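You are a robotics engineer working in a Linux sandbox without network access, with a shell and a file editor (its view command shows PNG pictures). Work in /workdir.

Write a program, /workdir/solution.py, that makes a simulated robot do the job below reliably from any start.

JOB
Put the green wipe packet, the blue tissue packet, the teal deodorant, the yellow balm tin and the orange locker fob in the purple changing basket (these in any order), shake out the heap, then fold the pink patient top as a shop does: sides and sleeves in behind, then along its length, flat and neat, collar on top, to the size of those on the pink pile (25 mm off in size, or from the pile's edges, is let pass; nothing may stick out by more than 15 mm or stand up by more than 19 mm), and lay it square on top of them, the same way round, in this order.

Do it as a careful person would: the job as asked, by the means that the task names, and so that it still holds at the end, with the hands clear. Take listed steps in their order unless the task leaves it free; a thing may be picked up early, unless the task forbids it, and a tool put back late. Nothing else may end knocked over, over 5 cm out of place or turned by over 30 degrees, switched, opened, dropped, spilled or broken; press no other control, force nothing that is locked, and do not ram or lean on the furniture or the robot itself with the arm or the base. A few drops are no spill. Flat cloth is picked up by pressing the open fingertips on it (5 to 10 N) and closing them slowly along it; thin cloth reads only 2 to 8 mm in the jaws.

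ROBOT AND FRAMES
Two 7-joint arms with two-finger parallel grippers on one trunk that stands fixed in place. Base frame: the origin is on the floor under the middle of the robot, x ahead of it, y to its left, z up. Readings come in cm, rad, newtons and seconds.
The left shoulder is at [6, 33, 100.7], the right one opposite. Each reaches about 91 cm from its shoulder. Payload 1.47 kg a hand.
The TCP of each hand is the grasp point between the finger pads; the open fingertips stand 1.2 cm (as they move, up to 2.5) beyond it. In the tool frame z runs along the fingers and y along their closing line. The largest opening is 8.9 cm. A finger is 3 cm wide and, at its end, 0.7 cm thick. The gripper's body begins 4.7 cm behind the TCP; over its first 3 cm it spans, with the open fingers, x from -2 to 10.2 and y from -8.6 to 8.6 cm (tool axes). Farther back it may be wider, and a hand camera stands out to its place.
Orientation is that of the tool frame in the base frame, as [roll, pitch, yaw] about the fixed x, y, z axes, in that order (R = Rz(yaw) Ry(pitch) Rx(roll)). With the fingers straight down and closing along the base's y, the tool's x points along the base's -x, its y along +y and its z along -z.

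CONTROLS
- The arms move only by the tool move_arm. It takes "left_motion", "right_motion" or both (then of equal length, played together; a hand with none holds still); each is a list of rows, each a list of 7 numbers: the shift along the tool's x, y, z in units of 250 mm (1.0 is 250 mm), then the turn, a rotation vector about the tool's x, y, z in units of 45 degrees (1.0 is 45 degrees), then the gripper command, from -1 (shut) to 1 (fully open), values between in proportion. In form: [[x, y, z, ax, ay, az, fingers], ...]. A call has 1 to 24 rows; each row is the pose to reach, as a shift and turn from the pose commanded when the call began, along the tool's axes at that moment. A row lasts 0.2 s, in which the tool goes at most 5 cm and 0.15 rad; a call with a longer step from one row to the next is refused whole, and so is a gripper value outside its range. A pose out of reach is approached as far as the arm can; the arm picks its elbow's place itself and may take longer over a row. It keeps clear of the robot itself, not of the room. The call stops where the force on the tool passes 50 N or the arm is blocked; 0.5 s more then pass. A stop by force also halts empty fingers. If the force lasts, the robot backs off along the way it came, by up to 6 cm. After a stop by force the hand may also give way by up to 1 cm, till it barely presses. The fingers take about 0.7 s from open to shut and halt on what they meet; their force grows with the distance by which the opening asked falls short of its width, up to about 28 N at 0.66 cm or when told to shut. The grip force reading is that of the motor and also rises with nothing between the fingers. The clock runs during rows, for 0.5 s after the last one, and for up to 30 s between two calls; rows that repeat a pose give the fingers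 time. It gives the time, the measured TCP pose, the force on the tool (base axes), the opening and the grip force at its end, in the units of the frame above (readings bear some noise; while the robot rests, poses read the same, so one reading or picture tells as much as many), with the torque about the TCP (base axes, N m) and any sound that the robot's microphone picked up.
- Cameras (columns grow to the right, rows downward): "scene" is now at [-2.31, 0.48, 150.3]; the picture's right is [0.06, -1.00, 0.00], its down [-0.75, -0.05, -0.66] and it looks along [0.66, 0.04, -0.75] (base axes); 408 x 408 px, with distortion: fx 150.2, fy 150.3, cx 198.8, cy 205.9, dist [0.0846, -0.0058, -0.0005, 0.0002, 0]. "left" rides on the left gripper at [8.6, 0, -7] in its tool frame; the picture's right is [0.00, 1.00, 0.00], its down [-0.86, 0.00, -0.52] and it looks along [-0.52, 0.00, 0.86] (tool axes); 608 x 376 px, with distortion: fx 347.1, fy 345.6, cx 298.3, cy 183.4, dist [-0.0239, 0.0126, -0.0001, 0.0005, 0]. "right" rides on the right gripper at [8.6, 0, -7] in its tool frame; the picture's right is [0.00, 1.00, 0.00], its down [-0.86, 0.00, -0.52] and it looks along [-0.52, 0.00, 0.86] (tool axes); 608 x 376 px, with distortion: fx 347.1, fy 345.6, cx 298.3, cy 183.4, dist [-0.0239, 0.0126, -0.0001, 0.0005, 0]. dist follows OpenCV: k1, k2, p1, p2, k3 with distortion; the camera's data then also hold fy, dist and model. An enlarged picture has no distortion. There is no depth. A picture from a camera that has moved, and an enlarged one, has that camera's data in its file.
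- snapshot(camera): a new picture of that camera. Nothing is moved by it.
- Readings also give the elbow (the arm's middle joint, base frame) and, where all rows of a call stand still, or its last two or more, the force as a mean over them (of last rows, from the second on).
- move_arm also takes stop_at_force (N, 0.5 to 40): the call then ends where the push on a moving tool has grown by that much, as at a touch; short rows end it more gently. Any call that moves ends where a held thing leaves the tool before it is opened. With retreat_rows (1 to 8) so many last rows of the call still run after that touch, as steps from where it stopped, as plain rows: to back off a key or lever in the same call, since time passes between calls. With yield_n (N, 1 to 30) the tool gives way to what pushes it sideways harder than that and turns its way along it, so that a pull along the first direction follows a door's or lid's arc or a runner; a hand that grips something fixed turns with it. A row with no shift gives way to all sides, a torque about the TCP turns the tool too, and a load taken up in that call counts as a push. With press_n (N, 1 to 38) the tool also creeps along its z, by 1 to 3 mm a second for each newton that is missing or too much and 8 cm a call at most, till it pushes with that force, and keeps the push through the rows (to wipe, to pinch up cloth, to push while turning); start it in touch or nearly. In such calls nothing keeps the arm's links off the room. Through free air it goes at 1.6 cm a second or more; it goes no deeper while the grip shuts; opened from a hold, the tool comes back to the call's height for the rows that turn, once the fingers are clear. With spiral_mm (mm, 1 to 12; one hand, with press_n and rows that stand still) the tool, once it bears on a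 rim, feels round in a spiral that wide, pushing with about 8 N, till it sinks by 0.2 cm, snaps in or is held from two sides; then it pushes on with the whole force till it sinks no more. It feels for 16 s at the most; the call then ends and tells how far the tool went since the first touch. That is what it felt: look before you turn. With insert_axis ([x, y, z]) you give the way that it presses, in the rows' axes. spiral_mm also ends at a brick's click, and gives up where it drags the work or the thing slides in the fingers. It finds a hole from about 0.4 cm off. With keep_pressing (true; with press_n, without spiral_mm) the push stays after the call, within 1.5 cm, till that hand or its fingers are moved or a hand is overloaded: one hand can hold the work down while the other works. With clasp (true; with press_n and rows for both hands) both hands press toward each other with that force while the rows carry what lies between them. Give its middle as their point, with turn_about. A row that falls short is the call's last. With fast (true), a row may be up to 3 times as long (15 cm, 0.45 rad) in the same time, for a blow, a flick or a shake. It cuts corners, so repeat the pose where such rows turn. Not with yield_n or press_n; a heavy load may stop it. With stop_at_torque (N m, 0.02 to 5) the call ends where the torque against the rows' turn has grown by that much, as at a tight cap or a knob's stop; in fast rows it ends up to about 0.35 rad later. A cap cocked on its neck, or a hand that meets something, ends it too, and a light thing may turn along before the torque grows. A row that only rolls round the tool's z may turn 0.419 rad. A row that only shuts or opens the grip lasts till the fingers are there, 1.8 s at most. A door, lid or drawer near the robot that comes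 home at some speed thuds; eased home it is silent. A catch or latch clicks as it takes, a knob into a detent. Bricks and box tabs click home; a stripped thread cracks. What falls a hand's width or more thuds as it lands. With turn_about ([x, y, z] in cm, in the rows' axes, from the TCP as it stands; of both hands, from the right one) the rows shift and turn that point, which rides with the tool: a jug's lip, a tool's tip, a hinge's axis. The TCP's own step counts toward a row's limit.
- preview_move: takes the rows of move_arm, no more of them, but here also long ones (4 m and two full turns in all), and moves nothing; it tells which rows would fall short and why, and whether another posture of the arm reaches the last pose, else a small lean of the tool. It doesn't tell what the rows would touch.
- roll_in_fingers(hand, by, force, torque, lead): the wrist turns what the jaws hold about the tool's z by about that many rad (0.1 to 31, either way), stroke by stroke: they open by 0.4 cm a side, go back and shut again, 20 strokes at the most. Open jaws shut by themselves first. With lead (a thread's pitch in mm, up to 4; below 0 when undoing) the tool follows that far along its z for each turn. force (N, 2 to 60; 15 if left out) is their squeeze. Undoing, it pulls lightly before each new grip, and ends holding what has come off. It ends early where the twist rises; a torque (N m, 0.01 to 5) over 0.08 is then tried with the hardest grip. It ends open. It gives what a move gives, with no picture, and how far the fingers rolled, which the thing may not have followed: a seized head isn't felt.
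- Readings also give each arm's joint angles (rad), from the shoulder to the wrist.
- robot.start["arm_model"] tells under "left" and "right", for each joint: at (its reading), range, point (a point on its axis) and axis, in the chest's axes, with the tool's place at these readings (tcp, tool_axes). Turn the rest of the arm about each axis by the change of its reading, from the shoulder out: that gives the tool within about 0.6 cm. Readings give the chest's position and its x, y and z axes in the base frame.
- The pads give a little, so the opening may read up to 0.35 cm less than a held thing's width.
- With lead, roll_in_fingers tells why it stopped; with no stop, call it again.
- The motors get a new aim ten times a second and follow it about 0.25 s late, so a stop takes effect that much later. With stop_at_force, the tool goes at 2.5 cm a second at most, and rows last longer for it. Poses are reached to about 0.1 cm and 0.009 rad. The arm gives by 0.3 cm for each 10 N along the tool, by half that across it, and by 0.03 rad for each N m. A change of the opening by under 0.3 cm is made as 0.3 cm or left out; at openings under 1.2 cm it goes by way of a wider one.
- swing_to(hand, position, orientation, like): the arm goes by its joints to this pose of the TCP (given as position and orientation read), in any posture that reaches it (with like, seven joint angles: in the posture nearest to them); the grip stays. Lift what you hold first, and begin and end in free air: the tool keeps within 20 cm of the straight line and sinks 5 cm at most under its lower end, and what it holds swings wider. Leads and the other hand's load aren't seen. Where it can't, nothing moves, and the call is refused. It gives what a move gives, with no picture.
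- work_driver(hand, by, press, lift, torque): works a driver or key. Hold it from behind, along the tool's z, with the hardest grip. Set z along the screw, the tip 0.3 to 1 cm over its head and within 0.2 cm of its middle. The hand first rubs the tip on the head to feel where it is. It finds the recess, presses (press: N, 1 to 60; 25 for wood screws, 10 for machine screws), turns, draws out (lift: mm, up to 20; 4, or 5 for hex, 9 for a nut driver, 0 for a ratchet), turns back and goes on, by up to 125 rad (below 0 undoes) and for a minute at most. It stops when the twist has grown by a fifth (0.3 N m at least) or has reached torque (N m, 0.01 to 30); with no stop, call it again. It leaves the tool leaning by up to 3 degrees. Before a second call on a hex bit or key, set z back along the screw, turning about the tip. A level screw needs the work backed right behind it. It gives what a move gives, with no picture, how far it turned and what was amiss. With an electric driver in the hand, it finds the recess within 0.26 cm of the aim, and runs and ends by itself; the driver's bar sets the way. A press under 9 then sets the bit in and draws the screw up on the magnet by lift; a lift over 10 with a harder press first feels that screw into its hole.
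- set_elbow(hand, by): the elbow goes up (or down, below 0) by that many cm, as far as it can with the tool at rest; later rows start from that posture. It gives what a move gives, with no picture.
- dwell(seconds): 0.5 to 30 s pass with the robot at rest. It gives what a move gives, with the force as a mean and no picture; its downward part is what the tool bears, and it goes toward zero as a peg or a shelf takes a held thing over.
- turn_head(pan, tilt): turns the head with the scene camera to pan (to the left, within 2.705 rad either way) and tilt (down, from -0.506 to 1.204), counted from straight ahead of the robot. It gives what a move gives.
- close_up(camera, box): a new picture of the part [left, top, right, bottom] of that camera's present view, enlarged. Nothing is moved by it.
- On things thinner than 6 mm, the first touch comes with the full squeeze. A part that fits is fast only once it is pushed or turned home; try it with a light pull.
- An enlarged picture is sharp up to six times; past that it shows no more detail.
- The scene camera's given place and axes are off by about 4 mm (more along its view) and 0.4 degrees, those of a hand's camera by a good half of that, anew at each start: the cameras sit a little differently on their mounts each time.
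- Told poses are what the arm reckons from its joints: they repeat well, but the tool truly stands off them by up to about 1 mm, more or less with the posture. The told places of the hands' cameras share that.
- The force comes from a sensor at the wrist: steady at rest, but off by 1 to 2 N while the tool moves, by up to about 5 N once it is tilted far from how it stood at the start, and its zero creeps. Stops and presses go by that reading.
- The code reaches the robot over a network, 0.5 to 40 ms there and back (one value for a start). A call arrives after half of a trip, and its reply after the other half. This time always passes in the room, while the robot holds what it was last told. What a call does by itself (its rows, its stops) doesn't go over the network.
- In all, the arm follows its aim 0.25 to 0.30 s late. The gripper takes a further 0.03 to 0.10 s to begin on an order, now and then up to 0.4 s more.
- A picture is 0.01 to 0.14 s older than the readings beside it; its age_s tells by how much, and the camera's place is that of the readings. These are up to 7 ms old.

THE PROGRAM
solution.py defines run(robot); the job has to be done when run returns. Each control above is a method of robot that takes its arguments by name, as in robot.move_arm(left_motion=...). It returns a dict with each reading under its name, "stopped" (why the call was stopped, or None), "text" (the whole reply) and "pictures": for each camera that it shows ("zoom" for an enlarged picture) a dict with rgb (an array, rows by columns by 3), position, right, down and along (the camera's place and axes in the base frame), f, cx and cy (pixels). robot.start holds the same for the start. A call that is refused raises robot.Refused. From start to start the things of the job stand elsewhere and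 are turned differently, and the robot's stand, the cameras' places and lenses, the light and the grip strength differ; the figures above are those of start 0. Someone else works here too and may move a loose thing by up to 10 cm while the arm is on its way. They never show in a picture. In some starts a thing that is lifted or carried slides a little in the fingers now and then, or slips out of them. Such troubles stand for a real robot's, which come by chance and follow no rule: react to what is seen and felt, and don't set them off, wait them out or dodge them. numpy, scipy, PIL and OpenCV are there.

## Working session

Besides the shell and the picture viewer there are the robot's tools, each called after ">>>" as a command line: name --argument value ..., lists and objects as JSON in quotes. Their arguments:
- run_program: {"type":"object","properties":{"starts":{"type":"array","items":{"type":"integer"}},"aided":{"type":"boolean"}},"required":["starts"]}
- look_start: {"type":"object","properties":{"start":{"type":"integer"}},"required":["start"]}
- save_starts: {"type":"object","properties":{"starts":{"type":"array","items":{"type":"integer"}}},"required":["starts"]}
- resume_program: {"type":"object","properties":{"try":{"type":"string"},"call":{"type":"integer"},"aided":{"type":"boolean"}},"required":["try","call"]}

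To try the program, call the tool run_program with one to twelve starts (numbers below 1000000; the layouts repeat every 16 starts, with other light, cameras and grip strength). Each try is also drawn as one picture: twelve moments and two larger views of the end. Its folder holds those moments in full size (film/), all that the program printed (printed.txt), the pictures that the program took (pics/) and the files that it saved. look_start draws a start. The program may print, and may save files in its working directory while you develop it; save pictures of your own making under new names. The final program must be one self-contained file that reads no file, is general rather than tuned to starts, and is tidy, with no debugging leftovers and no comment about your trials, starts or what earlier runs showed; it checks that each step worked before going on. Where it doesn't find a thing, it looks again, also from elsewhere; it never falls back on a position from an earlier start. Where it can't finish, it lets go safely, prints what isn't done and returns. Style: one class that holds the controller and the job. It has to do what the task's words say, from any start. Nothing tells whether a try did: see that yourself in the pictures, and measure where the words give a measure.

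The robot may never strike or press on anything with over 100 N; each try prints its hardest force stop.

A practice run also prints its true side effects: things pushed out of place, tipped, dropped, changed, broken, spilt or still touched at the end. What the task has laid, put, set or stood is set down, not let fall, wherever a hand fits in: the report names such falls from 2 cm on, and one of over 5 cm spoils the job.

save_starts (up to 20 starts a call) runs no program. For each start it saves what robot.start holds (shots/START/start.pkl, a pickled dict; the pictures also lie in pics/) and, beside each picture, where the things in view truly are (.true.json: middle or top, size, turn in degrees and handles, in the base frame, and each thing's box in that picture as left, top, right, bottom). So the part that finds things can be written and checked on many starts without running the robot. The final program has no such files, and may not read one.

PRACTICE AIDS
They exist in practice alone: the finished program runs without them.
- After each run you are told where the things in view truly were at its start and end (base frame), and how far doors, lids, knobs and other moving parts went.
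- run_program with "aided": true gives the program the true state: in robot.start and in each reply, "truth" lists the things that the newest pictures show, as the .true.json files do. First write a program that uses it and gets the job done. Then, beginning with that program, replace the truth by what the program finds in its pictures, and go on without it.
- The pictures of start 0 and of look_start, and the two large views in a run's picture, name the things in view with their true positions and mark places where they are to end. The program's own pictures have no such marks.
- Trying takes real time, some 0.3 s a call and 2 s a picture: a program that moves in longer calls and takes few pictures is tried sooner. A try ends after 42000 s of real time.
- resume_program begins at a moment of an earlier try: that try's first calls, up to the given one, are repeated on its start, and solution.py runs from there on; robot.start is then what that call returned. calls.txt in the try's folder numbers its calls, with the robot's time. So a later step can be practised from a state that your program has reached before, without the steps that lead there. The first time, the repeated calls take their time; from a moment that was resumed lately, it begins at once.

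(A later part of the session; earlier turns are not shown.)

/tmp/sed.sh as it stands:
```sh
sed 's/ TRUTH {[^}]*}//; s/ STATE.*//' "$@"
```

```bash
cd /workdir; cat src/p4.py src/p5.py; cat dev/x4.py dev/x5.py dev/views.py dev/dbg.py dev/build.py
```

```text
    # ---- Folding

    def look_at_cloth(self, hand, spot, height=102):
        """A picture from above the spot, and the spots round it that the top covers."""
        picture = self.look_down(hand, spot, height)
        return picture, self.spread((spot[0] - 22, spot[0] + 22), (spot[1] - 30, spot[1] + 30), picture, 0.2)

    def look_at_neck(self, spot, guess, heading, height=102):
        """The neck near the guess, whether the front is up, and the spots that the top covers."""
        picture, spots = self.look_at_cloth("left", spot, height)
        neck = self.find_neck(spots, guess, heading)
        front = self.neckline(picture, neck, TABLE + 0.5)
        print('neck', neck, 'front', front)  #D
        if neck[2] > 0.28 and front < 0.7:
            raise RuntimeError("the collar is not where it should be")
        return neck, front > 0.55, spots

    def pinch_folds(self, heading, gape=6.0, **grips):
        """Pinches up front and back in ridges along the heading; a grip is (point, lean, shift for another try)."""
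        for attempt, thickness in enumerate((0.3, 0.3, 0.1)):
            self.pinch(gape, **{hand: (np.add(point, attempt * np.append(shift, 0)), self.tool(heading, lean))
                                for hand, (point, lean, shift) in grips.items()})
            grips = {hand: grip for hand, grip in grips.items() if not self.holds(hand) or self.opening(hand) < thickness}
            if not grips:
                return
            self.go(*self.letting_go(*grips, jaws=gape, back=3))
        raise RuntimeError("the top could not be pinched")

    def holding(self, hand, point, heading, least=10.0):
        """The pose that has the fingertips at the point and the fold between them along the heading."""
        turn = self.outward(hand, point - FINGER * self.outward(hand, point, least)[:, 2], least, 63, ridge=heading)
        return point - FINGER * turn[:, 2], turn

    def line(self, x, y, z, heading, least=0.0):
        """A leg that brings the middle of the fold between the hands there, the fold along the heading."""
        return {hand: self.holding(hand, (x, y, z) + along * self.way(heading), heading, least) for hand, along in self.fold.items()}

    def note_fold(self, front):
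        self.fold = {front: self.span() / 2, OTHER[front]: -self.span() / 2}

    def shoulder(self, neck):
        """Where the fold of the side to the right of the neck is taken."""
        return np.append(neck[0] + self.turned(neck[1]) @ (-4.9, -STRIP / 2), TABLE)

    def take_side(self):
        """Takes the fold of the right side at the hem and the shoulder; tells if the top lies face up."""
        y = self.tip("right")[1] - 1 + (BODY - STRIP) / 2
        self.go(*self.letting_go("right"), self.shifted((0, -4, -2), "left"))
        picture, spots = self.look_at_cloth("right", (58, y + 3), 96)
        x, flap = max(self.edge(spots, np.array([60, y]), -AHEAD)[0] + 3, 51), (BODY - STRIP) / 2 + 1
        bare = ~self.shows(picture, self.level_grid((x, x + 2), (y - flap, y), TABLE + 0.6, 0.2), "pink")
        print('bare', flap * bare.mean())  #D
        self.pinch_folds(0, right=((x, y + min(flap * bare.mean(), 4), TABLE), 0, 1.5 * AHEAD))
        shift = np.array([28 - self.place("right")[0], 9, 0])
        self.go(self.shifted(4 * UP, "right"),
                {"right": (self.place("right") + shift + 6 * UP, None), "left": (self.place("left") + shift, self.tool(20, -25))}, step=3)
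        self.check("right")
        self.go(*self.letting_go("left"), self.at("left", (46, 40, 104), least=10))
        self.straighten("left")
        guess = np.array([81, self.tip("right")[1] + STRIP / 2 - 3])
        neck, face_up, _ = self.look_at_neck(guess - (2, 0), guess, 0)
        shoulder = self.shoulder(neck)
        self.pinch_folds(0, left=(shoulder, self.lean("left", shoulder + 3 * UP, 15, 61) + 3, -1.5 * AHEAD))
        return face_up

    def turn_side(self, y):
        """Lifts the top by the fold of its side and turns that to lie from right to left, the shoulder left."""
        self.note_fold("left")
        start, legs = self.middle(), []
        for heading, z in ((0, 90), (15, 106), (35, 118), (60, 123), (90, 124)):
            part = heading / 90
            legs.append(self.line(start[0] + (72 - start[0]) * part ** 2, start[1] + (y - start[1]) * part, z, heading, 30 * part))
        self.go(*legs)
        self.hang_side()

    def hang_side(self):
        self.check(*SIDE)
        self.stretch(63, 1.6, 2.3)
        self.note_fold("left")
        self.shake(*SIDE)

    def lying(self, xs, y, over):
        """A leg that holds the side's fold that far over the table at the shoulder, and over the pile at the hem."""
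        return {hand: self.holding(hand, np.array([x, y + self.fold[hand], floor + over]), 90)
                for hand, x, floor in zip(SIDE, xs, (TABLE, PILE_TOP))}

    def turn_over(self):
        """Lays the top down toward the robot, which turns it face up, and takes the fold of its other side."""
        ys, depths = self.hanging(*SIDE)
        inset = np.clip(ys[np.argmax(depths > STRIP - 3)] - self.tip("right")[1] + 4, 1.5, 9)  # the hem may hang askew
        y = self.tray_edge(74) - 10 + self.fold["left"]
        self.go(self.line(84, y, 122, 90), self.line(85, y, 112, 90), self.lying((50.5, 48.5), y, 1.7), step=3.5)
        self.part(-1.5)
        guess, hem = self.tip("left")[:2] + (13, 5), self.tip("right")[:2] + (STRIP - 2, inset)
        self.go(*self.letting_go(*SIDE, back=12), self.aside(*SIDE))
        self.straighten(*SIDE, beyond=0.3)
        neck = self.look_at_neck(guess + (4, -4), guess, 90, 105)[0]
        self.pinch_folds(90, left=(self.shoulder(neck), 0, -1.5 * LEFT), right=((*hem, PILE_TOP), 0, 2 * LEFT))
        self.note_fold("left")
        self.go(self.line(72, y + 2, 92, 90), self.line(72, y + 4, 124, 90))
        self.hang_side()

    def fold_sides(self):
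        """Lays the hanging top down so that both sides and sleeves end under it; gives where its length is to be folded."""
        crease = max(self.tray_edge(56), self.tray_edge(76)) + 8.5
        y = crease + LENGTH - 5.5 - self.fold["left"]
        self.go(self.line(76, y, 124, 90), self.line(74, y, TABLE + 45, 90), self.line(43, y, TABLE + 26, 90, 10),
                self.line(55, y, TABLE + 24, 90, 10), self.lying((72.5, 74), y, 2.5), step=3.5)
        for _ in range(3):  # drawing the upper fold away rolls the lower one after it by half as much
            self.check(*SIDE)
            spots = self.spread((46, 72), (crease - 4, crease + 32))
            lacks = []
            for station in (crease + 26, crease + 1):
                far = np.interp(station, *np.array([self.tip("right"), self.tip("left")]).T[1::-1]) + 1.8
                lacks.append(STRIP - far + self.edge(spots, np.array([70, station]), -AHEAD)[0])
            print('lacks', lacks)  #D
            pulls = {"left": lacks[0] - 1.1, "right": 1.5 * lacks[1] - 0.5 * lacks[0] - 1.0}
            if max(pulls.values()) < 0.6:
                break
            self.go({hand: self.holding(hand, self.tip(hand) + (min(max(1.8 * pull, 0), 82 - self.tip(hand)[0]), 0, 0), 90)
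                     for hand, pull in pulls.items()}, step=2)
        self.go({hand: (self.place(hand) - (0, 0.8 * side, 0.8), None) for hand, side in SIDE.items()})
        self.go(*self.letting_go(*SIDE, jaws=3.0, back=10), self.aside(*SIDE))
        return crease

    def find_crease(self, about):
        """Checks the folded strip; gives the middle, heading and length of the crease that folds it to the pile's size."""
        self.straighten(*SIDE, beyond=0.3)
        _, face_up, spots = self.look_at_neck((68, about + 17), np.array([68, about + LENGTH - 2]), 90, 110)
        y = np.percentile(spots[:, 1], 99.8) - LENGTH + 0.9
        stations = np.arange(2, 31, 4)
        near, far = np.array([[self.edge(spots, np.array([68, y + along]), way)[0] for along in stations] for way in (-AHEAD, AHEAD)])
        slope, x = np.polyfit(stations, (near + far) / 2, 1)
        print('strip', y, near, far, far - near, slope, face_up)  #D
        if not face_up or abs(far - near - STRIP - 0.8).max() > 2.2:
            raise RuntimeError("the sides are not folded in neatly")
        return np.array([x, y, TABLE]), -np.degrees(np.arctan(slope)), np.mean((far - near)[:2])

    def take_crease(self, middle, heading, length):
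        """Pinches the crease through both of the strip's flaps and peels it off the table."""
        (x, y, _), reach = middle, (length / 2 - 6.3) * self.way(heading)
        self.go(self.at("left", (48, y + 16, 96), least=20))
        lean = self.lean("right", middle + reach + 3 * UP, 12, 62.5)
        self.slant = {"left": max(lean + 18, 36), "right": lean}  # the left hand ducks under the right arm
        self.pinch_folds(heading, 7.5, left=(middle - reach, self.slant["left"], AHEAD), right=(middle + reach, lean, -AHEAD))
        self.note_fold("right")
        self.fold = {hand: along + 0.25 * np.sign(along) for hand, along in self.fold.items()}
        self.go(self.crease_at(x, y + 4, TABLE + 7, heading), self.crease_at(x - 2, y + 14, TABLE + 22, -10),
                self.crease_at(x - 5, y + 17, TABLE + 38, -35), step=3)
        self.check(*SIDE)
        self.zoom([(x, y - 10, 120), (x, y + 45, TABLE)])  #D

    def crease_at(self, x, y, z, heading, least=0):
        """A leg that brings the crease's middle there. The hands only pitch about the crease, as far as their reach asks."""
        leg = {}
        for hand, along in self.fold.items():
            for pitch in range(least, 76):
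                turn = Rotation.from_euler("ZX", [heading, pitch], degrees=True).as_matrix() @ self.tool(0, self.slant[hand])
                point = (x, y, z) + along * self.way(heading) - FINGER * turn[:, 2]
                leg[hand] = point, turn
                if self.wrist_distance(hand, point, turn) < 63.3:
                    break
        return leg

    def over_pile(self, ahead, height):
        """A leg that holds the crease square to the pile, that far past its near edge and that high over it."""
        return self.crease_at(*self.on_pile((ahead - LENGTH / 2, -0.6, PILE_TOP + height)), np.degrees(self.pile[1]) - 90, 20)

    def collar_is_home(self):
        """Whether the head sees the neck of the top lying as far ahead as it should on the pile."""
        picture = self.zoom(self.on_pile([(-22, -20, TABLE), (26, 20, TABLE), (-22, 20, TABLE), (26, -20, TABLE)]))
        neck = 10 + 0.1 * self.shows(picture, self.on_pile(self.level_grid((10, 26), (-3, 3), PILE_TOP, 0.1)), "pink").sum(0).mean()
        print('landed', neck)  #D
        return neck > 16.2

    def lay_on_pile(self):
        """Swings the hanging top out past the pile's far edge, and draws it back until its crease meets the near one."""
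        spare = 1.2 * (REACH + 0.5 - np.linalg.norm(self.over_pile(*max(SWING))["left"][0] - SHOULDER["left"]))
        for farther in np.minimum((0, 2.5, 4), spare):
            self.go(self.over_pile(SWING[0][0] + farther, SWING[0][1]), rest=3, step=3.5)
            self.straighten(*SIDE, beyond=0.3)
            self.go(*[self.over_pile(ahead + farther, height) for ahead, height in SWING[1:]], step=14.8)
            self.zoom([(*self.pile[0] - 26, TABLE), (*self.pile[0] + 26, TABLE)])  #D
            self.go(self.over_pile(7, 9), self.over_pile(3.3, 2.3), step=2.5)
            self.check(*SIDE)
            if self.collar_is_home():
                break
        self.go(*self.letting_go(*SIDE, jaws=3.0, back=4))
        self.go(self.shifted(16 * UP, *SIDE), self.aside(*SIDE))
        self.straighten(*SIDE, beyond=0.3)

    def pat(self):
        """Pats the folds along both sides and the crease flat."""
        def touch(spot, height):
            tip = self.on_pile((*spot, PILE_TOP + height))
            turn = self.tool(np.degrees(self.pile[1]), self.lean("right", self.on_pile((*spot, PILE_TOP + 8)), 0, 62.5))
            return {"right": (tip - FINGER * turn[:, 2], turn, 2.0)}

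        spots = [(along, side * (12 + along / 40)) for side in (1, -1) for along in (6, 1.5, -3, -7.5, -12, -16)]
        for spot in spots + [(-16.2, across) for across in (-6, 0, 6)]:
            if not self.go(*[touch(spot, height) for height in (5.3, 2, 0.6, 0.6, 5.3)]):
                self.go(touch(spot, 5.3))

    def grain(self, picture, height, blur):
        """How much lighter than its surroundings each spot of the top on the pile is, if it lies that high over the pile."""
        grid = self.on_pile(self.level_grid((-15, 13), (-11, 11), PILE_TOP + height, 0.15))
        light = np.nan_to_num(self.sample(picture, grid)[..., 2])
        return light - cv2.GaussianBlur(light, (0, 0), blur)

    def lies_flat(self, *pictures):
        """Whether the top shows no shadow of a pleat, and no lump where its weave is matched between two pictures."""
        shadow = -np.percentile(cv2.GaussianBlur(self.grain(pictures[0], 2, 9), (0, 0), 2), 1)
        heights, matches = np.arange(0, 6, 0.15), []
        for height in heights:
            one, other = (np.clip(self.grain(picture, height, 4), -0.08, 0.08) for picture in pictures)
            both, first, second = (cv2.GaussianBlur(product, (0, 0), 6) for product in (one * other, one ** 2, other ** 2))
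            matches.append(both / np.sqrt(first * second + 1e-12))
        surface = heights[np.argmax(matches, 0)]
        lump = np.mean((surface > np.median(surface) + 1.8) & (np.max(matches, 0) > 0.55))
        print('flat', shadow, lump, np.percentile(surface, [50, 98, 99.5]))  #D
        return shadow < 0.13 and lump < 0.015

    def lies_square(self):
        """Whether the top lies on the pile face up, flat, and of its size within its edges."""
        picture = self.look_down("right", self.pile[0], 120)
        self.go(self.shifted((0, -12, 0), "right"))
        flat = self.lies_flat(picture, self.snapshot("right"))
        front = self.neckline(picture, (self.on_pile((16.5, 0)), self.pile[1]), PILE_TOP + 1)
        local = self.level_grid((-30, 30), (-26, 26), PILE_TOP + 1, 0.2)
        parts = self.patches(self.shows(picture, self.on_pile(local), "pink"))
        spots, size = local[parts[0]][:, :2], np.array([LENGTH, WIDTH])
        print('stack', spots.min(0), spots.max(0), front)  #D
        return flat and front > 0.55 and (abs(spots) < size / 2 + 3.2).all() and (np.ptp(spots, axis=0) < size + 4).all()

    def fold_top(self):
        self.lay_out(self.take_hem())
        face_up = self.take_side()
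        self.turn_side(self.tray_edge(70) + 14)
        if not face_up:
            self.turn_over()
        self.take_crease(*self.find_crease(self.fold_sides()))
        self.lay_on_pile()
        self.pat()
        if not self.lies_square():
            raise RuntimeError("the top does not lie square on the pile")

    # ---- The job

    def stack_top(self):
        """Folds the top onto the pile, starting over after a mishap; tells if that worked."""
        for _ in range(10):
            try:
                self.fold_top()
                return True
            except (RuntimeError, self.robot.Refused) as trouble:
                print(f"Mishap: {trouble}.")
                if self.reply["time"] > PATIENCE:
                    break
        return False

    def clear_hands(self):
        """Lays down what the hands still hold and takes them away."""
        holding = [hand for hand in SIDE if self.holds(hand)]
        if holding:
            legs = self.apart(min(self.span(), 30), 72, self.tray_edge(70) + 25, TABLE + 7)
            self.go({hand: legs[hand] for hand in holding}, step=3.5)
            self.go(*self.letting_go(*holding))
        self.go(self.parked(*SIDE))

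    def work(self):
        missing, stacked = list(ITEMS), False
        try:
            self.get_ready()
            self.survey()
            missing = self.fill_basket()
            self.go(self.parked("left"))
            self.survey()
            stacked = self.stack_top()
        except (LookupError, self.robot.Refused) as trouble:
            print(f"Stopped: {trouble}.")
        self.clear_hands()
        for name in missing:
            print(f"Not done: the {name} is not in the basket.")
        if not stacked:
            print("Not done: the top is not folded on the pile.")


def run(robot):
    Job(robot).work()
def run(robot):
    global PATIENCE
    PATIENCE = 860
    robot = Spy(robot); j = Job(robot)
    for name in ('take_heap', 'hang', 'hand_over', 'hold_up', 'take_sleeve', 'flip', 'lay_out', 'take_side', 'turn_side', 'turn_over', 'fold_sides', 'find_crease', 'take_crease', 'lay_on_pile', 'pat', 'lies_square'):
        def wrap(f, name=name):
            def g(*a):
                print('==', name, 'after call', robot.n, 't', robot.t, 'STATE', repr(dict(pile=(j.pile[0].tolist(), float(j.pile[1])), basket=(j.basket[0].tolist(), float(j.basket[1])), jaws=j.jaws, fold={h: float(v) for h, v in j.fold.items()}, slant={h: float(v) for h, v in j.slant.items()}, head=Rotation.from_matrix(j.head_error).as_rotvec().tolist())))
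                r = f(*a)
                if name == 'lies_square': views(j)
                return r
            return g
        setattr(j, name, wrap(getattr(j, name)))
    j.work()
def run(robot):
    rng = np.random.default_rng(int(robot.start['pictures']['scene']['rgb'].sum()) % 100000)
    robot = Spy(robot); j = Job(robot); order = [list(ITEMS)[i] for i in rng.permutation(5)]; victim, fooled = order[:2], order[2:3]; base = j.set_down
    def set_down(name, width, height):
        if name in fooled:
            fooled.clear(); shift = j.turned(rng.uniform(0, 6.3)) @ (rng.uniform(2.5, 6), 0); print('== TEST SHIFT', name, shift)
            j.basket = (j.basket[0] + shift, *j.basket[1:])
        if name not in victim: return base(name, width, height)
        victim.remove(name); here = j.place('left'); goal = j.basket[0] + j.turned(j.basket[1]) @ (ITEMS[name][0][0], -14.5)
        spot = here[:2] + (goal - here[:2]) * rng.uniform(0.3, 1.0)
        j.go(j.shifted(8 * UP, 'left'), {'left': ((*spot, here[2] + 8), None)})
        print('== TEST RELEASE', name, spot); j.grip(left=width + 0.9); j.go({'left': ((*j.place('left')[:2], 89), None)})
        return False
    j.set_down = set_down
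    j.get_ready(); j.survey(); print('missing', j.fill_basket()); j.go(j.parked('left'))
def views(j):
    print('== views'); j.zoom([(*j.pile[0] - 26, TABLE), (*j.pile[0] + 26, TABLE)])
    for dy in (-6, 6):
        j.go({'right': ((j.pile[0][0] - 15, j.pile[0][1] + dy, 116), j.tool(0, 36), WIDE)}); j.snapshot('right')
def spot(j, u, v, h, jaws=2.0):
    c, a = j.pile[:2]
    return {'right': ((*(c + j.turned(a) @ (u - 18, v)), PILE_TOP + 2.45 + h), j.tool(np.degrees(a), 0), jaws)}
def pats(j):
    print('== pats'); j.go(spot(j, 10, -12.6, 5.5))
    for group in ([(10, -12.6), (5.5, -12.3), (1.5, -12)], [(1.2, -6), (1.2, 0), (1.2, 6)], [(10, 12.6), (5.5, 12.3), (1.5, 12)]):
        j.go(*[spot(j, u, v, h) for u, v in group for h in (5.2, 2, 0.55, 0.55, 5.2)])
def brush(j):
    print('== brush')
    for side in (-1, 1):
        j.go(spot(j, 8, 6 * side, 6, 0), *[leg for u, w in ((8, 8), (3, 1.5)) for leg in (spot(j, u, 7 * side, 5, 0), spot(j, u, 8 * side, 2, 0), spot(j, w, 15.5 * side, 1.8, 0), spot(j, w, 15.5 * side, 6, 0))], step=3)
def hard(j):
    print('== hard')
    for side in (-1, 1):
        j.go(spot(j, 1.5, 12 * side, 6), spot(j, 1.5, 12 * side, 1.0)); j.go(spot(j, 1.5, 12 * side, 1.0), rest=7, press_n=25); j.go(spot(j, 1.5, 12 * side, 6))

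import time
_log = open('log.txt', 'w')
def print(*a):
    _log.write(' '.join(map(str, a))+'\n'); _log.flush()
np.set_printoptions(precision=1, suppress=True, linewidth=250)
class Spy:
    def __init__(s, robot):
        s._r = robot; s.start = robot.start; s.Refused = robot.Refused; s.n = 0; s.truth = {}; s.t0 = time.time(); s.t = 0
    def __getattr__(s, name):
        f = getattr(s._r, name)
        def call(**kw):
            r = f(**kw); s.n += 1; msg = ''
            for t in r.get('truth') or []:
                if t['name'] != 'folded pink top' or t['centre'][2] > 76.5: s.truth[t['name']] = t
                if t['name'] == 'pink patient top': msg += ' TRUTH '+str({k: v for k, v in t.items() if k in ('own_corners', 'neck', 'top_z', 'lies_open', 'corners')})
            if 'time' in r:
                rows = max(len(kw.get(h+'_motion', [])) for h in ('left', 'right'))
                msg += f" t {r['time']} late {r['time']-s.t-rows*0.2-0.5:.1f}"; s.t = r['time']
                for h in ('left', 'right'):
                    if h+'_motion' in kw or kw.get('hand') == h:
                        msg += f" | {h[0]} {np.array(r[h+'_position'])} F {np.array(r[h+'_contact_force'])} o {r[h+'_opening']} j {np.array(r[h+'_joint angles'])}"
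                msg += ' '+' '.join(l for l in r['text'].split('\n') if not l.startswith(('time', 'left_', 'right_', 'chest', 'head', 'left joints', 'right joints')))[:260]
            print(f'#{s.n} {time.time()-s.t0:.0f}s {name}{msg}')
            return r
        return call
#!/usr/bin/env python3
# usage: build.py [--final] [extra dev files...]   joins src/p*.py into solution.py
import sys, glob, re, py_compile
args = sys.argv[1:]; final = '--final' in args; args = [a for a in args if a != '--final']
parts = [open(f).read() for f in sorted(glob.glob('/workdir/src/p*.py'))]
text = ''.join(parts).replace('#CONSTANTS\n', open('/workdir/src/constants.txt').read())
if final: text = ''.join(l for l in text.splitlines(True) if not l.rstrip().endswith('#D'))
for a in args: text += '\n' + open('/workdir/dev/' + a).read()
open('/workdir/solution.py', 'w').write(text); py_compile.compile('/workdir/solution.py', doraise=True); print(len(text.splitlines()), 'lines')
```

```bash
cd /workdir; cat dev/sed.sh; for s in 614 616 611; do echo "=== $s"; ls runs/031_start$s; sh dev/sed.sh runs/031_start$s/log.txt | cut -c1-220 | head -90; done
```

```text
sed 's/ TRUTH {[^}]*}//; s/ STATE.*//; s/np.float64//g; s/array//g; s/ j \[[^]]*\]//g' "$@"
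=== 614
calls.txt
film
film.png
log.txt
pics
printed.txt
solution.py
#1 3s swing_to t 3.8 late 3.3 | l [ 42.  58. 108.] F [ 0.2  0.  -0.1] o 8.87 
#2 5s swing_to t 7.4 late 3.1 | r [ 42. -52. 108.] F [0.  0.  0.4] o 8.87 
#3 6s turn_head t 8.6 late 0.7 
#4 6s snapshot
#5 6s close_up
#6 7s close_up
#7 8s move_arm t 10.8 late 0.1 | r [ 66.5 -30.  120. ] F [ 0.1 -1.1  0.8] o 8.87 
#8 8s snapshot
locate [ 71.4 -29.8] (([ 71.9, -29.8]), (0.10275618741527426), (0.42395374020581866), 0)
#9 10s move_arm t 13.8 late 0.9 | r [ 42.1 -52.  108. ] F [ 0.  -0.6  0.1] o 8.87 
#10 11s move_arm t 15.2 late 0.1 | l [ 54.4  51.5 100. ] F [ 0.3 -0.2  0.1] o 8.87 
#11 12s snapshot
locate [59.1 53.3] (([60.3, 53.4]), (-1.7299008923110648e-06), (0.26960488731804205), 0)
head [(([ 71.4, -29.8]), (0.10398479282195039), (0.5438977465376397), 0), (([59.1, 53.3]), (0.006810408683550095), (0.12214365772446441), 0)] [0.21, -0.31, -0.33]
#12 13s move_arm t 16.9 late -0.0 | l [ 60.   24.7 101. ] F [ 0.3 -0.2  0. ] o 8.87 
#13 13s snapshot
locate (65, 24) (([58. , 19.2]), (0.5235986129659369), (0.7107906058972344), 0)
#14 14s move_arm t 18.1 late 0.3 | l [ 53.2  20.5 100.9] F [ 0.2  0.  -0.1] o 8.87 
#15 14s snapshot
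locate [58.  19.2] None
#16 15s move_arm t 19.7 late 0.1 | l [ 53.1  41.2 101. ] F [0.  0.1 0.5] o 8.87 
#17 16s snapshot
locate (58, 42) (([57.6, 19. ]), (1.1344510852469227), (0.4288662080596243), 0)
#18 17s move_arm t 21.5 late 0.1 | l [57.7 19.  91. ] F [ 0.4 -0.2  0.1] o 8.87 
#19 17s snapshot
pick teal deodorant (([57.6, 19. ]), (1.1344510852469227), (0.4288662080596243), 0) (([57.8, 18.6]), (0.08726636441972224), (0.46508798591751355), 0)
#20 18s move_arm t 23.1 late 0.7 | l [57.7 18.7 84.5] F [0. 0. 0.] o 4.71 
#21 19s snapshot
pick teal deodorant (([57.8, 18.6]), (0.08726636441972224), (0.46508798591751355), 0) (([57.5, 18.6]), (9.342744438090023e-07), (0.2798441635186437), 0)
#22 20s move_arm t 25.7 late 1.7 | l [57.7 18.7 79.4] F [ 0.  -0.2 -0.1] o 4.71 
#23 22s move_arm t 26.8 late 0.4 | l [57.7 18.6 79.4] F [ 0.1 -0.3  0. ] o 2.94 
#24 25s move_arm t 29.9 late 0.2 | l [56.2 59.2 84.3] F [ 0.  -0.1 -0.5] o 2.94 
#25 26s snapshot
basket check 0.0 0.0
#26 29s move_arm t 32.8 late 2.0 | l [56.2 59.2 79.4] F [-0.1  0.   0.1] o 2.94 stopped in row 2 (left hand): the force on the tool changed by as much as was asked; the commanded pose now lies on the row's line, as far a
#27 29s move_arm t 33.8 late 0.3 | l [56.2 59.2 79.4] F [ 0.  -0.2  0.1] o 3.88 
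#28 30s move_arm t 34.9 late 0.2 | l [56.2 59.3 89.1] F [ 0.2 -0.3  0. ] o 3.88 
#29 31s move_arm t 37.1 late 0.1 | l [ 60.   24.8 101. ] F [-0.1  0.3  0.1] o 8.87 
#30 32s snapshot
locate (65, 24) (([59.7, 32.7]), (-0.14665736987362243), (0.20109914314569777), 0)
#31 33s move_arm t 38.6 late 0.2 | l [59.7 32.7 88.6] F [-0.1 -0.4 -0.1] o 8.87 
#32 33s snapshot
pick green wipe packet (([59.7, 32.7]), (-0.14665736987362243), (0.20109914314569777), 0) (([59.6, 32.9]), (-0.1576833455428539), (0.17188966371528094), 0)
#33 34s move_arm t 39.6 late 0.1 | l [59.7 32.9 82.2] F [ 0.1 -0.4 -0.1] o 5.89 
#34 34s snapshot
pick green wipe packet (([59.6, 32.9]), (-0.1576833455428539), (0.17188966371528094), 0) (([59.7, 32.8]), (-0.1573071110145141), (0.24477675481627237), 0)
#35 36s move_arm t 42.2 late 1.7 | l [59.6 32.9 77.2] F [ 0.1 -0.2  0. ] o 5.89 
#36 37s move_arm t 43.4 late 0.5 | l [59.6 32.9 77.2] F [-0.2 -0.3 -0.1] o 4.19 
#37 39s move_arm t 45.4 late 0.1 | l [63.3 49.  82. ] F [ 0.2 -0.5 -0.3] o 4.19 
#38 40s snapshot
basket check 0.1875 0.0
#39 43s move_arm t 48.2 late 1.9 | l [63.3 48.9 77.2] F [-0.3 -0.1  0.5] o 4.19 stopped in row 2 (left hand): the force on the tool changed by as much as was asked; the commanded pose now lies on the row's line, as far a
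#40 43s move_arm t 49.1 late 0.2 | l [63.3 48.9 77.2] F [ 0.  -0.1  0.2] o 5.12 
#41 44s move_arm t 51.1 late 0.9 | l [63.3 48.9 89. ] F [-0.1 -0.2 -0.1] o 5.12 
#42 45s move_arm t 52.9 late 0.1 | l [ 60.2  24.8 101. ] F [ 0.1 -0.4 -0.3] o 8.87 
#43 46s snapshot
locate (65, 24) (([58.6, 25.5]), (-0.15442290817041182), (0.029202720955891572), 0)
#44 47s move_arm t 54.9 late 0.9 | l [58.6 25.6 88.7] F [-0.1 -0.2 -0.1] o 8.87 
#45 47s snapshot
pick blue tissue packet (([58.6, 25.5]), (-0.15442290817041182), (0.029202720955891572), 0) (([58.4, 25.5]), (-0.14735748881007815), (0.09802440731363643), 0)
#46 48s move_arm t 55.9 late 0.1 | l [58.5 25.5 82.2] F [ 0.2 -0.3 -0.4] o 6.2 
#47 48s snapshot
pick blue tissue packet (([58.4, 25.5]), (-0.14735748881007815), (0.09802440731363643), 0) (([58.5, 25.4]), (-0.16119270962666787), (0.1730069932417744), 0)
#48 50s move_arm t 58.5 late 1.7 | l [58.5 25.6 77.2] F [-0.1  0.   0.1] o 6.2 
#49 52s move_arm t 60.0 late 0.8 | l [58.5 25.6 77.3] F [ 0.1 -0.1  0.3] o 4.4 
#50 53s move_arm t 61.3 late -0.0 | l [61.  32.5 85.2] F [ 0.1 -0.5  0.1] o 4.4 
== TEST RELEASE blue tissue packet [60.9 32.4]
#51 54s move_arm t 62.3 late 0.3 | l [61.  32.5 85.2] F [0.  0.  0.1] o 5.33 heard: thud
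#52 54s move_arm t 63.0 late 0.0 | l [60.9 32.5 89. ] F [0.3 0.4 0.3] o 5.33 
#53 55s move_arm t 64.4 late 0.3 | l [ 60.1  24.8 101. ] F [0.1 0.  0.1] o 8.87 
#54 56s snapshot
locate (65, 24) (([60.9, 32.5]), (-0.1177902217417155), (0.09265475455094394), 0)
#55 57s move_arm t 66.4 late 0.9 | l [61.  32.5 89.1] F [0. 0. 0.] o 8.87 
#56 57s snapshot
pick blue tissue packet (([60.9, 32.5]), (-0.1177902217417155), (0.09265475455094394), 0) (([60.9, 32.5]), (-0.1400707621427706), (0.08706174578127857), 0)
#57 58s move_arm t 68.2 late 0.9 | l [60.9 32.5 82.7] F [ 0.1 -0.1 -0.1] o 6.2 
#58 59s snapshot
pick blue tissue packet (([60.9, 32.5]), (-0.1400707621427706), (0.08706174578127857), 0) (([60.9, 32.4]), (-0.14349516022259734), (0.1374093957008656), 0)
#59 60s move_arm t 71.0 late 1.9 | l [60.9 32.5 77.6] F [ 0.1 -0.2  0.1] o 6.2 
#60 62s move_arm t 72.5 late 0.8 | l [60.9 32.5 77.6] F [ 0.1 -0.2  0.2] o 4.43 
#61 65s move_arm t 75.6 late 0.8 | l [63.2 57.8 82.3] F [ 0.1 -0.1 -0.1] o 4.43 
#62 65s snapshot
basket check 0.5625 0.0
#63 68s move_arm t 78.4 late 1.9 | l [63.2 57.7 77.6] F [ 0.2 -0.3 -0.2] o 4.4 stopped in row 2 (left hand): the force on the tool changed by as much as was asked; the commanded pose now lies on the row's line, as far al
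#64 69s move_arm t 79.4 late 0.3 | l [63.2 57.7 77.6] F [0.2 0.  0. ] o 5.33 
#65 70s move_arm t 81.3 late 0.8 | l [63.2 57.9 89. ] F [ 0.2 -0.1  0.2] o 5.33 
#66 71s move_arm t 83.5 late 0.1 | l [ 60.   25.  101.1] F [-0.3  0.2  0. ] o 8.87 
#67 71s snapshot
locate (65, 24) (([56.5, 12.5]), (1.0471975087373133), (0.09497377635355268), 0)
#68 72s move_arm t 84.9 late 0.1 | l [56.6 12.7 88.9] F [-0.1  0.1  0.1] o 8.87 
=== 616
calls.txt
film
film.png
log.txt
pics
printed.txt
solution.py
#1 2s swing_to t 3.5 late 3.0 | l [ 42.  58. 108.] F [-0.1 -0.2 -0.1] o 8.88 
#2 4s swing_to t 6.9 late 2.9 | r [ 41.9 -52.1 108. ] F [-0.1  0.6  0.6] o 8.88 
#3 5s turn_head t 8.1 late 0.7 
#4 6s snapshot
#5 6s close_up
#6 6s close_up
#7 8s move_arm t 10.3 late 0.1 | r [ 67.5 -29.5 120. ] F [0.  0.9 1.2] o 8.88 
#8 8s snapshot
locate [ 72.4 -29.4] (([ 72.3, -30.6]), (0.009977000567026995), (0.4947776658009425), 0)
#9 9s move_arm t 12.5 late 0.1 | r [ 42.  -51.9 107.9] F [0.1 0.9 1.1] o 8.88 
#10 10s move_arm t 13.8 late 0.0 | l [ 54.7  47.4 100. ] F [-0.3  0.  -0.2] o 8.88 
#11 11s snapshot
locate [59.5 48.9] (([59.5, 48.5]), (-0.010902039601678126), (0.26686386080572816), 0)
head [(([ 72.4, -29.4]), (3.362565266229467e-07), (0.8168208695282839), 0), (([59.5, 48.9]), (-0.01932588822464032), (0.12095081750320318), 0)] [-0.25, 0.04, -0.34]
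#12 12s move_arm t 15.4 late 0.1 | l [ 60.1  24.7 101. ] F [-0.2  0.3 -0.6] o 8.88 
#13 12s snapshot
locate (65, 24) (([57.6, 17.9]), (0.6108655123881919), (0.712246973941936), 0)
#14 13s move_arm t 16.5 late 0.2 | l [ 52.8  19.2 101. ] F [ 0.   0.2 -0.2] o 8.88 
#15 13s snapshot
locate [57.6 17.9] None
#16 14s move_arm t 18.2 late 0.2 | l [ 53.   41.2 101. ] F [-0.1  0.3 -0.3] o 8.88 
#17 15s snapshot
locate (58, 42) (([57.1, 17.6]), (1.1344643571252355), (0.4043283416182092), 0)
#18 16s move_arm t 20.1 late 0.2 | l [57.2 17.6 91.1] F [ 0.4  0.  -0.2] o 8.88 
#19 16s snapshot
pick teal deodorant (([57.1, 17.6]), (1.1344643571252355), (0.4043283416182092), 0) (([57.6, 17.4]), (0.087272650769181), (0.4987484935737538), 0)
#20 17s move_arm t 21.6 late 0.6 | l [57.5 17.3 84.5] F [-0.1  0.2 -0.2] o 4.72 
#21 18s snapshot
pick teal deodorant (([57.6, 17.4]), (0.087272650769181), (0.4987484935737538), 0) (([57.3, 17.3]), (0.08726586894629551), (0.3123341022221118), 0)
#22 19s move_arm t 24.2 late 1.7 | l [57.5 17.3 79.5] F [-0.1  0.2  0. ] o 4.72 
#23 20s move_arm t 25.1 late 0.2 | l [57.5 17.3 79.6] F [-0.3  0.2  0.1] o 3.0 
#24 24s move_arm t 28.0 late 0.2 | l [55.4 54.3 84.2] F [-0.2  0.2 -0.5] o 3.0 
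#25 24s snapshot
basket check 0.0 0.0
#26 27s move_arm t 30.8 late 1.9 | l [55.5 54.2 79.5] F [-0.3  0.1  0.3] o 3.0 stopped in row 2 (left hand): the force on the tool changed by as much as was asked; the commanded pose now lies on the row's line, as far al
#27 28s move_arm t 31.8 late 0.3 | l [55.4 54.2 79.5] F [-0.2  0.2 -0.1] o 3.88 
#28 29s move_arm t 33.5 late 0.8 | l [55.5 54.3 88.9] F [-0.1  0.  -0.2] o 3.88 
#29 30s move_arm t 36.2 late 0.8 | l [ 60.2  24.9 101. ] F [-0.2  0.2 -0.3] o 8.84 
#30 31s snapshot
locate (65, 24) (([57.8, 31.8]), (-0.021270866526159393), (0.15926533025561943), 0)
#31 32s move_arm t 38.1 late 0.8 | l [57.8 31.8 88.7] F [ 0.2  0.  -0.4] o 8.84 
#32 32s snapshot
pick green wipe packet (([57.8, 31.8]), (-0.021270866526159393), (0.15926533025561943), 0) (([57.7, 31.9]), (-0.046105487199293194), (0.15735903187787198), 0)
#33 33s move_arm t 39.3 late 0.3 | l [57.7 31.8 82.1] F [-0.1  0.2 -0.2] o 5.92 
#34 33s snapshot
pick green wipe packet (([57.7, 31.9]), (-0.046105487199293194), (0.15735903187787198), 0) (([57.8, 31.8]), (-0.026736972534549874), (0.22099268327636037), 0)
#35 35s move_arm t 41.9 late 1.7 | l [57.8 31.9 77.2] F [ 0.2  0.2 -0.2] o 5.92 
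#36 36s move_arm t 42.8 late 0.2 | l [57.8 31.9 77.2] F [ 0.1  0.2 -0.3] o 4.2 
#37 37s move_arm t 44.1 late 0.2 | l [61.3 33.5 85.2] F [ 0.1  0.4 -0.6] o 4.2 
== TEST RELEASE green wipe packet [61.2 33.5]
#38 38s move_arm t 45.0 late 0.2 | l [61.3 33.5 85.2] F [ 0.2  0.2 -0.2] o 5.12 heard: thud
#39 38s move_arm t 45.8 late 0.1 | l [61.2 33.5 89. ] F [-0.1  0.7 -0.5] o 5.12 
#40 39s move_arm t 47.1 late 0.0 | l [ 60.2  24.8 101. ] F [ 0.3  0.7 -0.5] o 8.88 
#41 40s snapshot
locate (65, 24) (([61.2, 33.4]), (-5.890453051993205e-07), (0.22277344775398195), 0)
#42 40s move_arm t 48.7 late 0.3 | l [61.2 33.5 89. ] F [ 0.2  0.4 -0.2] o 8.88 
#43 41s snapshot
pick green wipe packet (([61.2, 33.4]), (-5.890453051993205e-07), (0.22277344775398195), 0) (([61.1, 33.6]), (-0.06918533179831088), (0.14816802416458086), 0)
#44 42s move_arm t 49.8 late 0.2 | l [61.1 33.5 82.5] F [ 0.   0.3 -0.5] o 5.88 
#45 42s snapshot
pick green wipe packet (([61.1, 33.6]), (-0.06918533179831088), (0.14816802416458086), 0) (([61.2, 33.5]), (-0.06670881875741408), (0.1979352373427847), 0)
#46 43s move_arm t 52.5 late 1.8 | l [61.1 33.6 77.6] F [ 0.1  0.  -0.3] o 5.88 
#47 45s move_arm t 54.3 late 1.1 | l [61.1 33.6 77.6] F [-0.1  0.3  0. ] o 4.2 
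#48 47s move_arm t 56.8 late 0.8 | l [62.4 44.1 82.4] F [-0.2  0.1 -0.7] o 4.2 
#49 48s snapshot
basket check 1.0 0.0
#50 51s move_arm t 59.6 late 1.9 | l [62.3 44.1 77.6] F [0.4 0.  0.1] o 4.2 stopped in row 2 (left hand): the force on the tool changed by as much as was asked; the commanded pose now lies on the row's line, as far along
#51 51s move_arm t 60.5 late 0.2 | l [62.3 44.2 77.5] F [ 0.   0.2 -0.3] o 5.12 
#52 52s move_arm t 62.5 late 0.9 | l [62.3 44.1 88.9] F [ 0.   0.3 -0.3] o 5.12 
#53 53s move_arm t 64.1 late 0.1 | l [ 60.1  24.7 101. ] F [-0.2  0.  -0.4] o 8.88 
#54 54s snapshot
locate (65, 24) (([57.4, 24.3]), (-0.03694561211321057), (0.026555799508752836), 0)
#55 55s move_arm t 65.4 late 0.2 | l [57.6 24.4 88.5] F [ 0.   0.  -0.4] o 8.88 
#56 55s snapshot
pick blue tissue packet (([57.4, 24.3]), (-0.03694561211321057), (0.026555799508752836), 0) (([57.4, 24.4]), (-0.03860171794850786), (0.09780353844794305), 0)
#57 56s move_arm t 67.1 late 0.8 | l [57.6 24.4 82.2] F [-0.1 -0.2 -0.4] o 6.2 
#58 56s snapshot
pick blue tissue packet (([57.4, 24.4]), (-0.03860171794850786), (0.09780353844794305), 0) (([57.6, 24.4]), (-0.042285272288010045), (0.16017997737691891), 0)
#59 58s move_arm t 69.7 late 1.7 | l [57.6 24.4 77.2] F [-0.1 -0.1 -0.3] o 6.2 
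#60 59s move_arm t 71.4 late 1.0 | l [57.6 24.4 77.2] F [-0.1  0.3 -0.1] o 4.4 
#61 63s move_arm t 74.7 late 0.8 | l [62.5 52.8 81.9] F [-0.3  0.2 -0.5] o 4.4 
#62 63s snapshot
basket check 0.8125 0.0
#63 67s move_arm t 77.5 late 1.9 | l [62.4 52.8 77.2] F [ 0.  -0.3  0.4] o 4.4 stopped in row 2 (left hand): the force on the tool changed by as much as was asked; the commanded pose now lies on the row's line, as far al
#64 68s move_arm t 79.2 late 1.0 | l [62.4 52.8 77.2] F [-0.1  0.  -0.1] o 5.36 
#65 69s move_arm t 80.3 late -0.0 | l [62.4 52.8 89. ] F [-0.2 -0.1 -0.4] o 5.36 
#66 70s move_arm t 82.3 late 0.1 | l [ 59.9  24.8 100.9] F [-0.2  0.4 -0.7] o 8.84 
#67 70s snapshot
locate (65, 24) (([56.8, 11.1]), (-0.26179930493063663), (0.09124445624574223), 0)
#68 71s move_arm t 83.7 late 0.1 | l [56.8 11.2 88.7] F [-0.2  0.5 -0.2] o 8.84 
=== 611
calls.txt
film
film.png
log.txt
pics
printed.txt
solution.py
#1 2s swing_to t 3.6 late 3.1 | l [ 42.  58. 108.] F [-0.9  0.1 -0.1] o 8.88 
#2 4s swing_to t 7.1 late 3.0 | r [ 41.9 -52.  108. ] F [-0.1  0.3  0.1] o 8.88 
#3 5s turn_head t 8.2 late 0.6 
#4 5s snapshot
#5 6s close_up
#6 6s close_up
#7 7s move_arm t 10.6 late 0.1 | r [ 65.8 -23.5 119.9] F [-0.2  0.1  0. ] o 8.88 
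#8 8s snapshot
locate [ 70.7 -22.8] (([ 71.2, -23.3]), (-0.0555835262018467), (0.42777087642234873), 0)
#9 10s move_arm t 13.8 late 0.9 | r [ 42.1 -52.  108. ] F [ 0.   0.2 -0.2] o 8.88 
#10 11s move_arm t 15.6 late 0.7 | l [ 52.3  52.6 100.1] F [-1.2  0.  -0.3] o 8.88 
#11 11s snapshot
locate [56.9 54.5] (([57.4, 55. ]), (-1.4291832384216718e-07), (0.3164180306777038), 0)
head [(([ 70.7, -22.8]), (-0.028235596000483643), (0.7696100942187809), 0), (([56.9, 54.5]), (0.0005968946351853077), (0.10177992894154111), 0)] [0.03, -0.2, -0.11]
#12 13s move_arm t 17.7 late 0.2 | l [ 60.1  24.8 101.2] F [-1.1  0.  -0.1] o 8.88 
#13 13s snapshot
locate (65, 24) None
#14 14s move_arm t 19.8 late 0.8 | l [ 53.1  41.1 101. ] F [-1.2  0.2 -0.1] o 8.88 
#15 15s snapshot
locate (58, 42) (([57.2, 24.2]), (1.3089964898348398), (0.5328557713920185), 0)
#16 16s move_arm t 22.2 late 0.9 | l [57.3 24.3 91.1] F [-0.6 -0.1  0. ] o 8.88 
#17 17s snapshot
pick teal deodorant (([57.2, 24.2]), (1.3089964898348398), (0.5328557713920185), 0) (([57.5, 23.9]), (0.0872660404299117), (0.4867652765134396), 0)
#18 17s move_arm t 23.1 late 0.0 | l [57.7 23.9 84.7] F [-0.3 -0.1  0.2] o 4.67 
#19 18s snapshot
pick teal deodorant (([57.5, 23.9]), (0.0872660404299117), (0.4867652765134396), 0) (([57.3, 23.8]), (0.08726648950611327), (0.28706327133873355), 0)
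#20 19s move_arm t 25.7 late 1.7 | l [57.6 23.8 79.6] F [-0.4 -0.1  0. ] o 4.67 
#21 21s move_arm t 26.8 late 0.4 | l [57.6 23.9 79.7] F [-1.3  1.7  2.7] o 3.0 
#22 23s move_arm t 29.3 late 0.8 | l [53.8 39.1 87.6] F [-0.4  0.1 -0.6] o 3.0 
== TEST RELEASE teal deodorant [53.7 39.2]
#23 24s move_arm t 30.4 late 0.4 | l [53.8 39.1 87.6] F [-0.4 -0.1 -0.2] o 3.88 heard: thud
#24 24s move_arm t 31.1 late 0.0 | l [53.8 39.1 89.1] F [-0.3  0.1 -0.2] o 3.88 heard: thud
#25 25s move_arm t 32.6 late 0.0 | l [ 60.1  24.7 101.1] F [-1.   0.1 -0.3] o 8.88 
#26 26s snapshot
locate (65, 24) None
#27 27s move_arm t 33.9 late -0.0 | l [ 53.1  41.1 101. ] F [-1.2 -0.3 -0.2] o 8.88 
#28 27s snapshot
locate (58, 42) None
#29 29s move_arm t 36.8 late 0.8 | l [ 53.8   4.7 101.2] F [-0.8 -0.1 -0.1] o 8.88 
#30 29s snapshot
locate (58, 2) None
#31 30s move_arm t 38.5 late 0.2 | l [ 69.2  23.1 101.2] F [-1.2  0.  -0.3] o 8.88 
#32 31s snapshot
locate (74, 22) None
#33 32s move_arm t 41.0 late 0.8 | l [ 65.2  48.6 101. ] F [-1.3  0.  -0.3] o 8.88 
#34 33s snapshot
locate (70, 50) None
#35 34s move_arm t 42.5 late 0.2 | l [ 61.6  63.5 101. ] F [-1.1  0.  -0.1] o 8.88 
#36 34s snapshot
locate (66, 66) None
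#37 36s move_arm t 45.6 late 0.8 | l [ 60.1  24.8 101.1] F [-1.  -0.2 -0.1] o 8.88 
#38 36s snapshot
locate (65, 24) (([57.1, 38. ]), (0.08726530999006643), (0.6305443905452007), 0)
#39 37s move_arm t 47.0 late 0.1 | l [57.2 37.9 88.8] F [-0.2 -0.7  0.3] o 8.88 
#40 37s snapshot
pick green wipe packet (([57.1, 38. ]), (0.08726530999006643), (0.6305443905452007), 0) (([56.9, 38.3]), (0.009545257725024126), (0.18569692026504026), 0)
#41 38s move_arm t 48.1 late 0.2 | l [56.8 38.3 82.2] F [-0.3  0.1 -0.1] o 5.88 
#42 39s snapshot
pick green wipe packet (([56.9, 38.3]), (0.009545257725024126), (0.18569692026504026), 0) (([57. , 38.3]), (1.565683297233278e-06), (0.2408997168123103), 0)
#43 40s move_arm t 50.7 late 1.7 | l [56.9 38.2 77.3] F [-0.7 -0.3 -0.2] o 5.88 
#44 41s move_arm t 52.3 late 0.9 | l [56.9 38.3 77.2] F [-0.5  0.1  0. ] o 4.2 
#45 43s move_arm t 54.8 late 0.8 | l [60.4 50.5 82. ] F [-0.4 -0.2 -0.5] o 4.2 
#46 44s snapshot
basket check 0.4375 0.0
#47 47s move_arm t 57.6 late 1.9 | l [60.3 50.4 77.2] F [-0.3  0.2  0.2] o 4.2 stopped in row 2 (left hand): the force on the tool changed by as much as was asked; the commanded pose now lies on the row's line, as far al
#48 47s move_arm t 58.5 late 0.2 | l [60.3 50.4 77.2] F [-0.4  0.1  0. ] o 5.12 
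#49 48s move_arm t 60.4 late 0.8 | l [60.3 50.5 89. ] F [-0.3  0.1  0. ] o 5.12 
#50 49s move_arm t 62.1 late 0.0 | l [ 60.   24.8 100.9] F [-1.   0.3 -0.2] o 8.88 
#51 50s snapshot
locate (65, 24) (([57.1, 30.8]), (0.02230577164016756), (0.07038727909117143), 0)
#52 51s move_arm t 64.0 late 0.8 | l [57.1 30.9 88.7] F [-1.2 -0.2  0.1] o 8.88 
#53 51s snapshot
pick blue tissue packet (([57.1, 30.8]), (0.02230577164016756), (0.07038727909117143), 0) (([57. , 30.8]), (0.00937181289167488), (0.12090066153718694), 0)
#54 52s move_arm t 65.0 late 0.1 | l [57.  30.9 82.2] F [-0.4 -0.6  0.2] o 6.2 
#55 52s snapshot
pick blue tissue packet (([57. , 30.8]), (0.00937181289167488), (0.12090066153718694), 0) (([57.1, 30.8]), (9.212627438692778e-08), (0.1889472572326589), 0)
#56 54s move_arm t 67.5 late 1.6 | l [57.  30.9 77.2] F [-0.5  0.   0.1] o 6.2 
#57 55s move_arm t 68.7 late 0.5 | l [57.  30.9 77.2] F [-0.4  0.   0.3] o 4.45 
== TEST SHIFT blue tissue packet [ 0.8 -4.9]
#58 58s move_arm t 71.3 late 0.3 | l [61.1 54.6 82. ] F [-0.4  0.1 -0.1] o 4.45 
#59 58s snapshot
basket check 11.625 25.375
#60 59s move_arm t 72.0 late 0.0 | l [61.1 54.6 85.1] F [-0.5  0.3 -0.5] o 4.45 
#61 61s move_arm t 74.1 late 0.8 | l [53.6 48.6 99.9] F [-1.3  0.1 -0.2] o 4.45 
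#62 61s snapshot
locate [58.2 50.1] (([57.5, 54.9]), (-6.643657082250343e-07), (1.223902421384437), 0)
#63 63s move_arm t 75.6 late 0.8 | l [ 53.1  53.1 100. ] F [-1.   0.  -0.4] o 4.45 
#64 63s snapshot
locate [57.5 54.9] (([57.4, 55.1]), (-3.526307628121117e-07), (0.882267700625475), 0)
#65 65s move_arm t 77.5 late 0.8 | l [ 59.2  44.2 100. ] F [-1.2  0.  -0.3] o 4.45 
```

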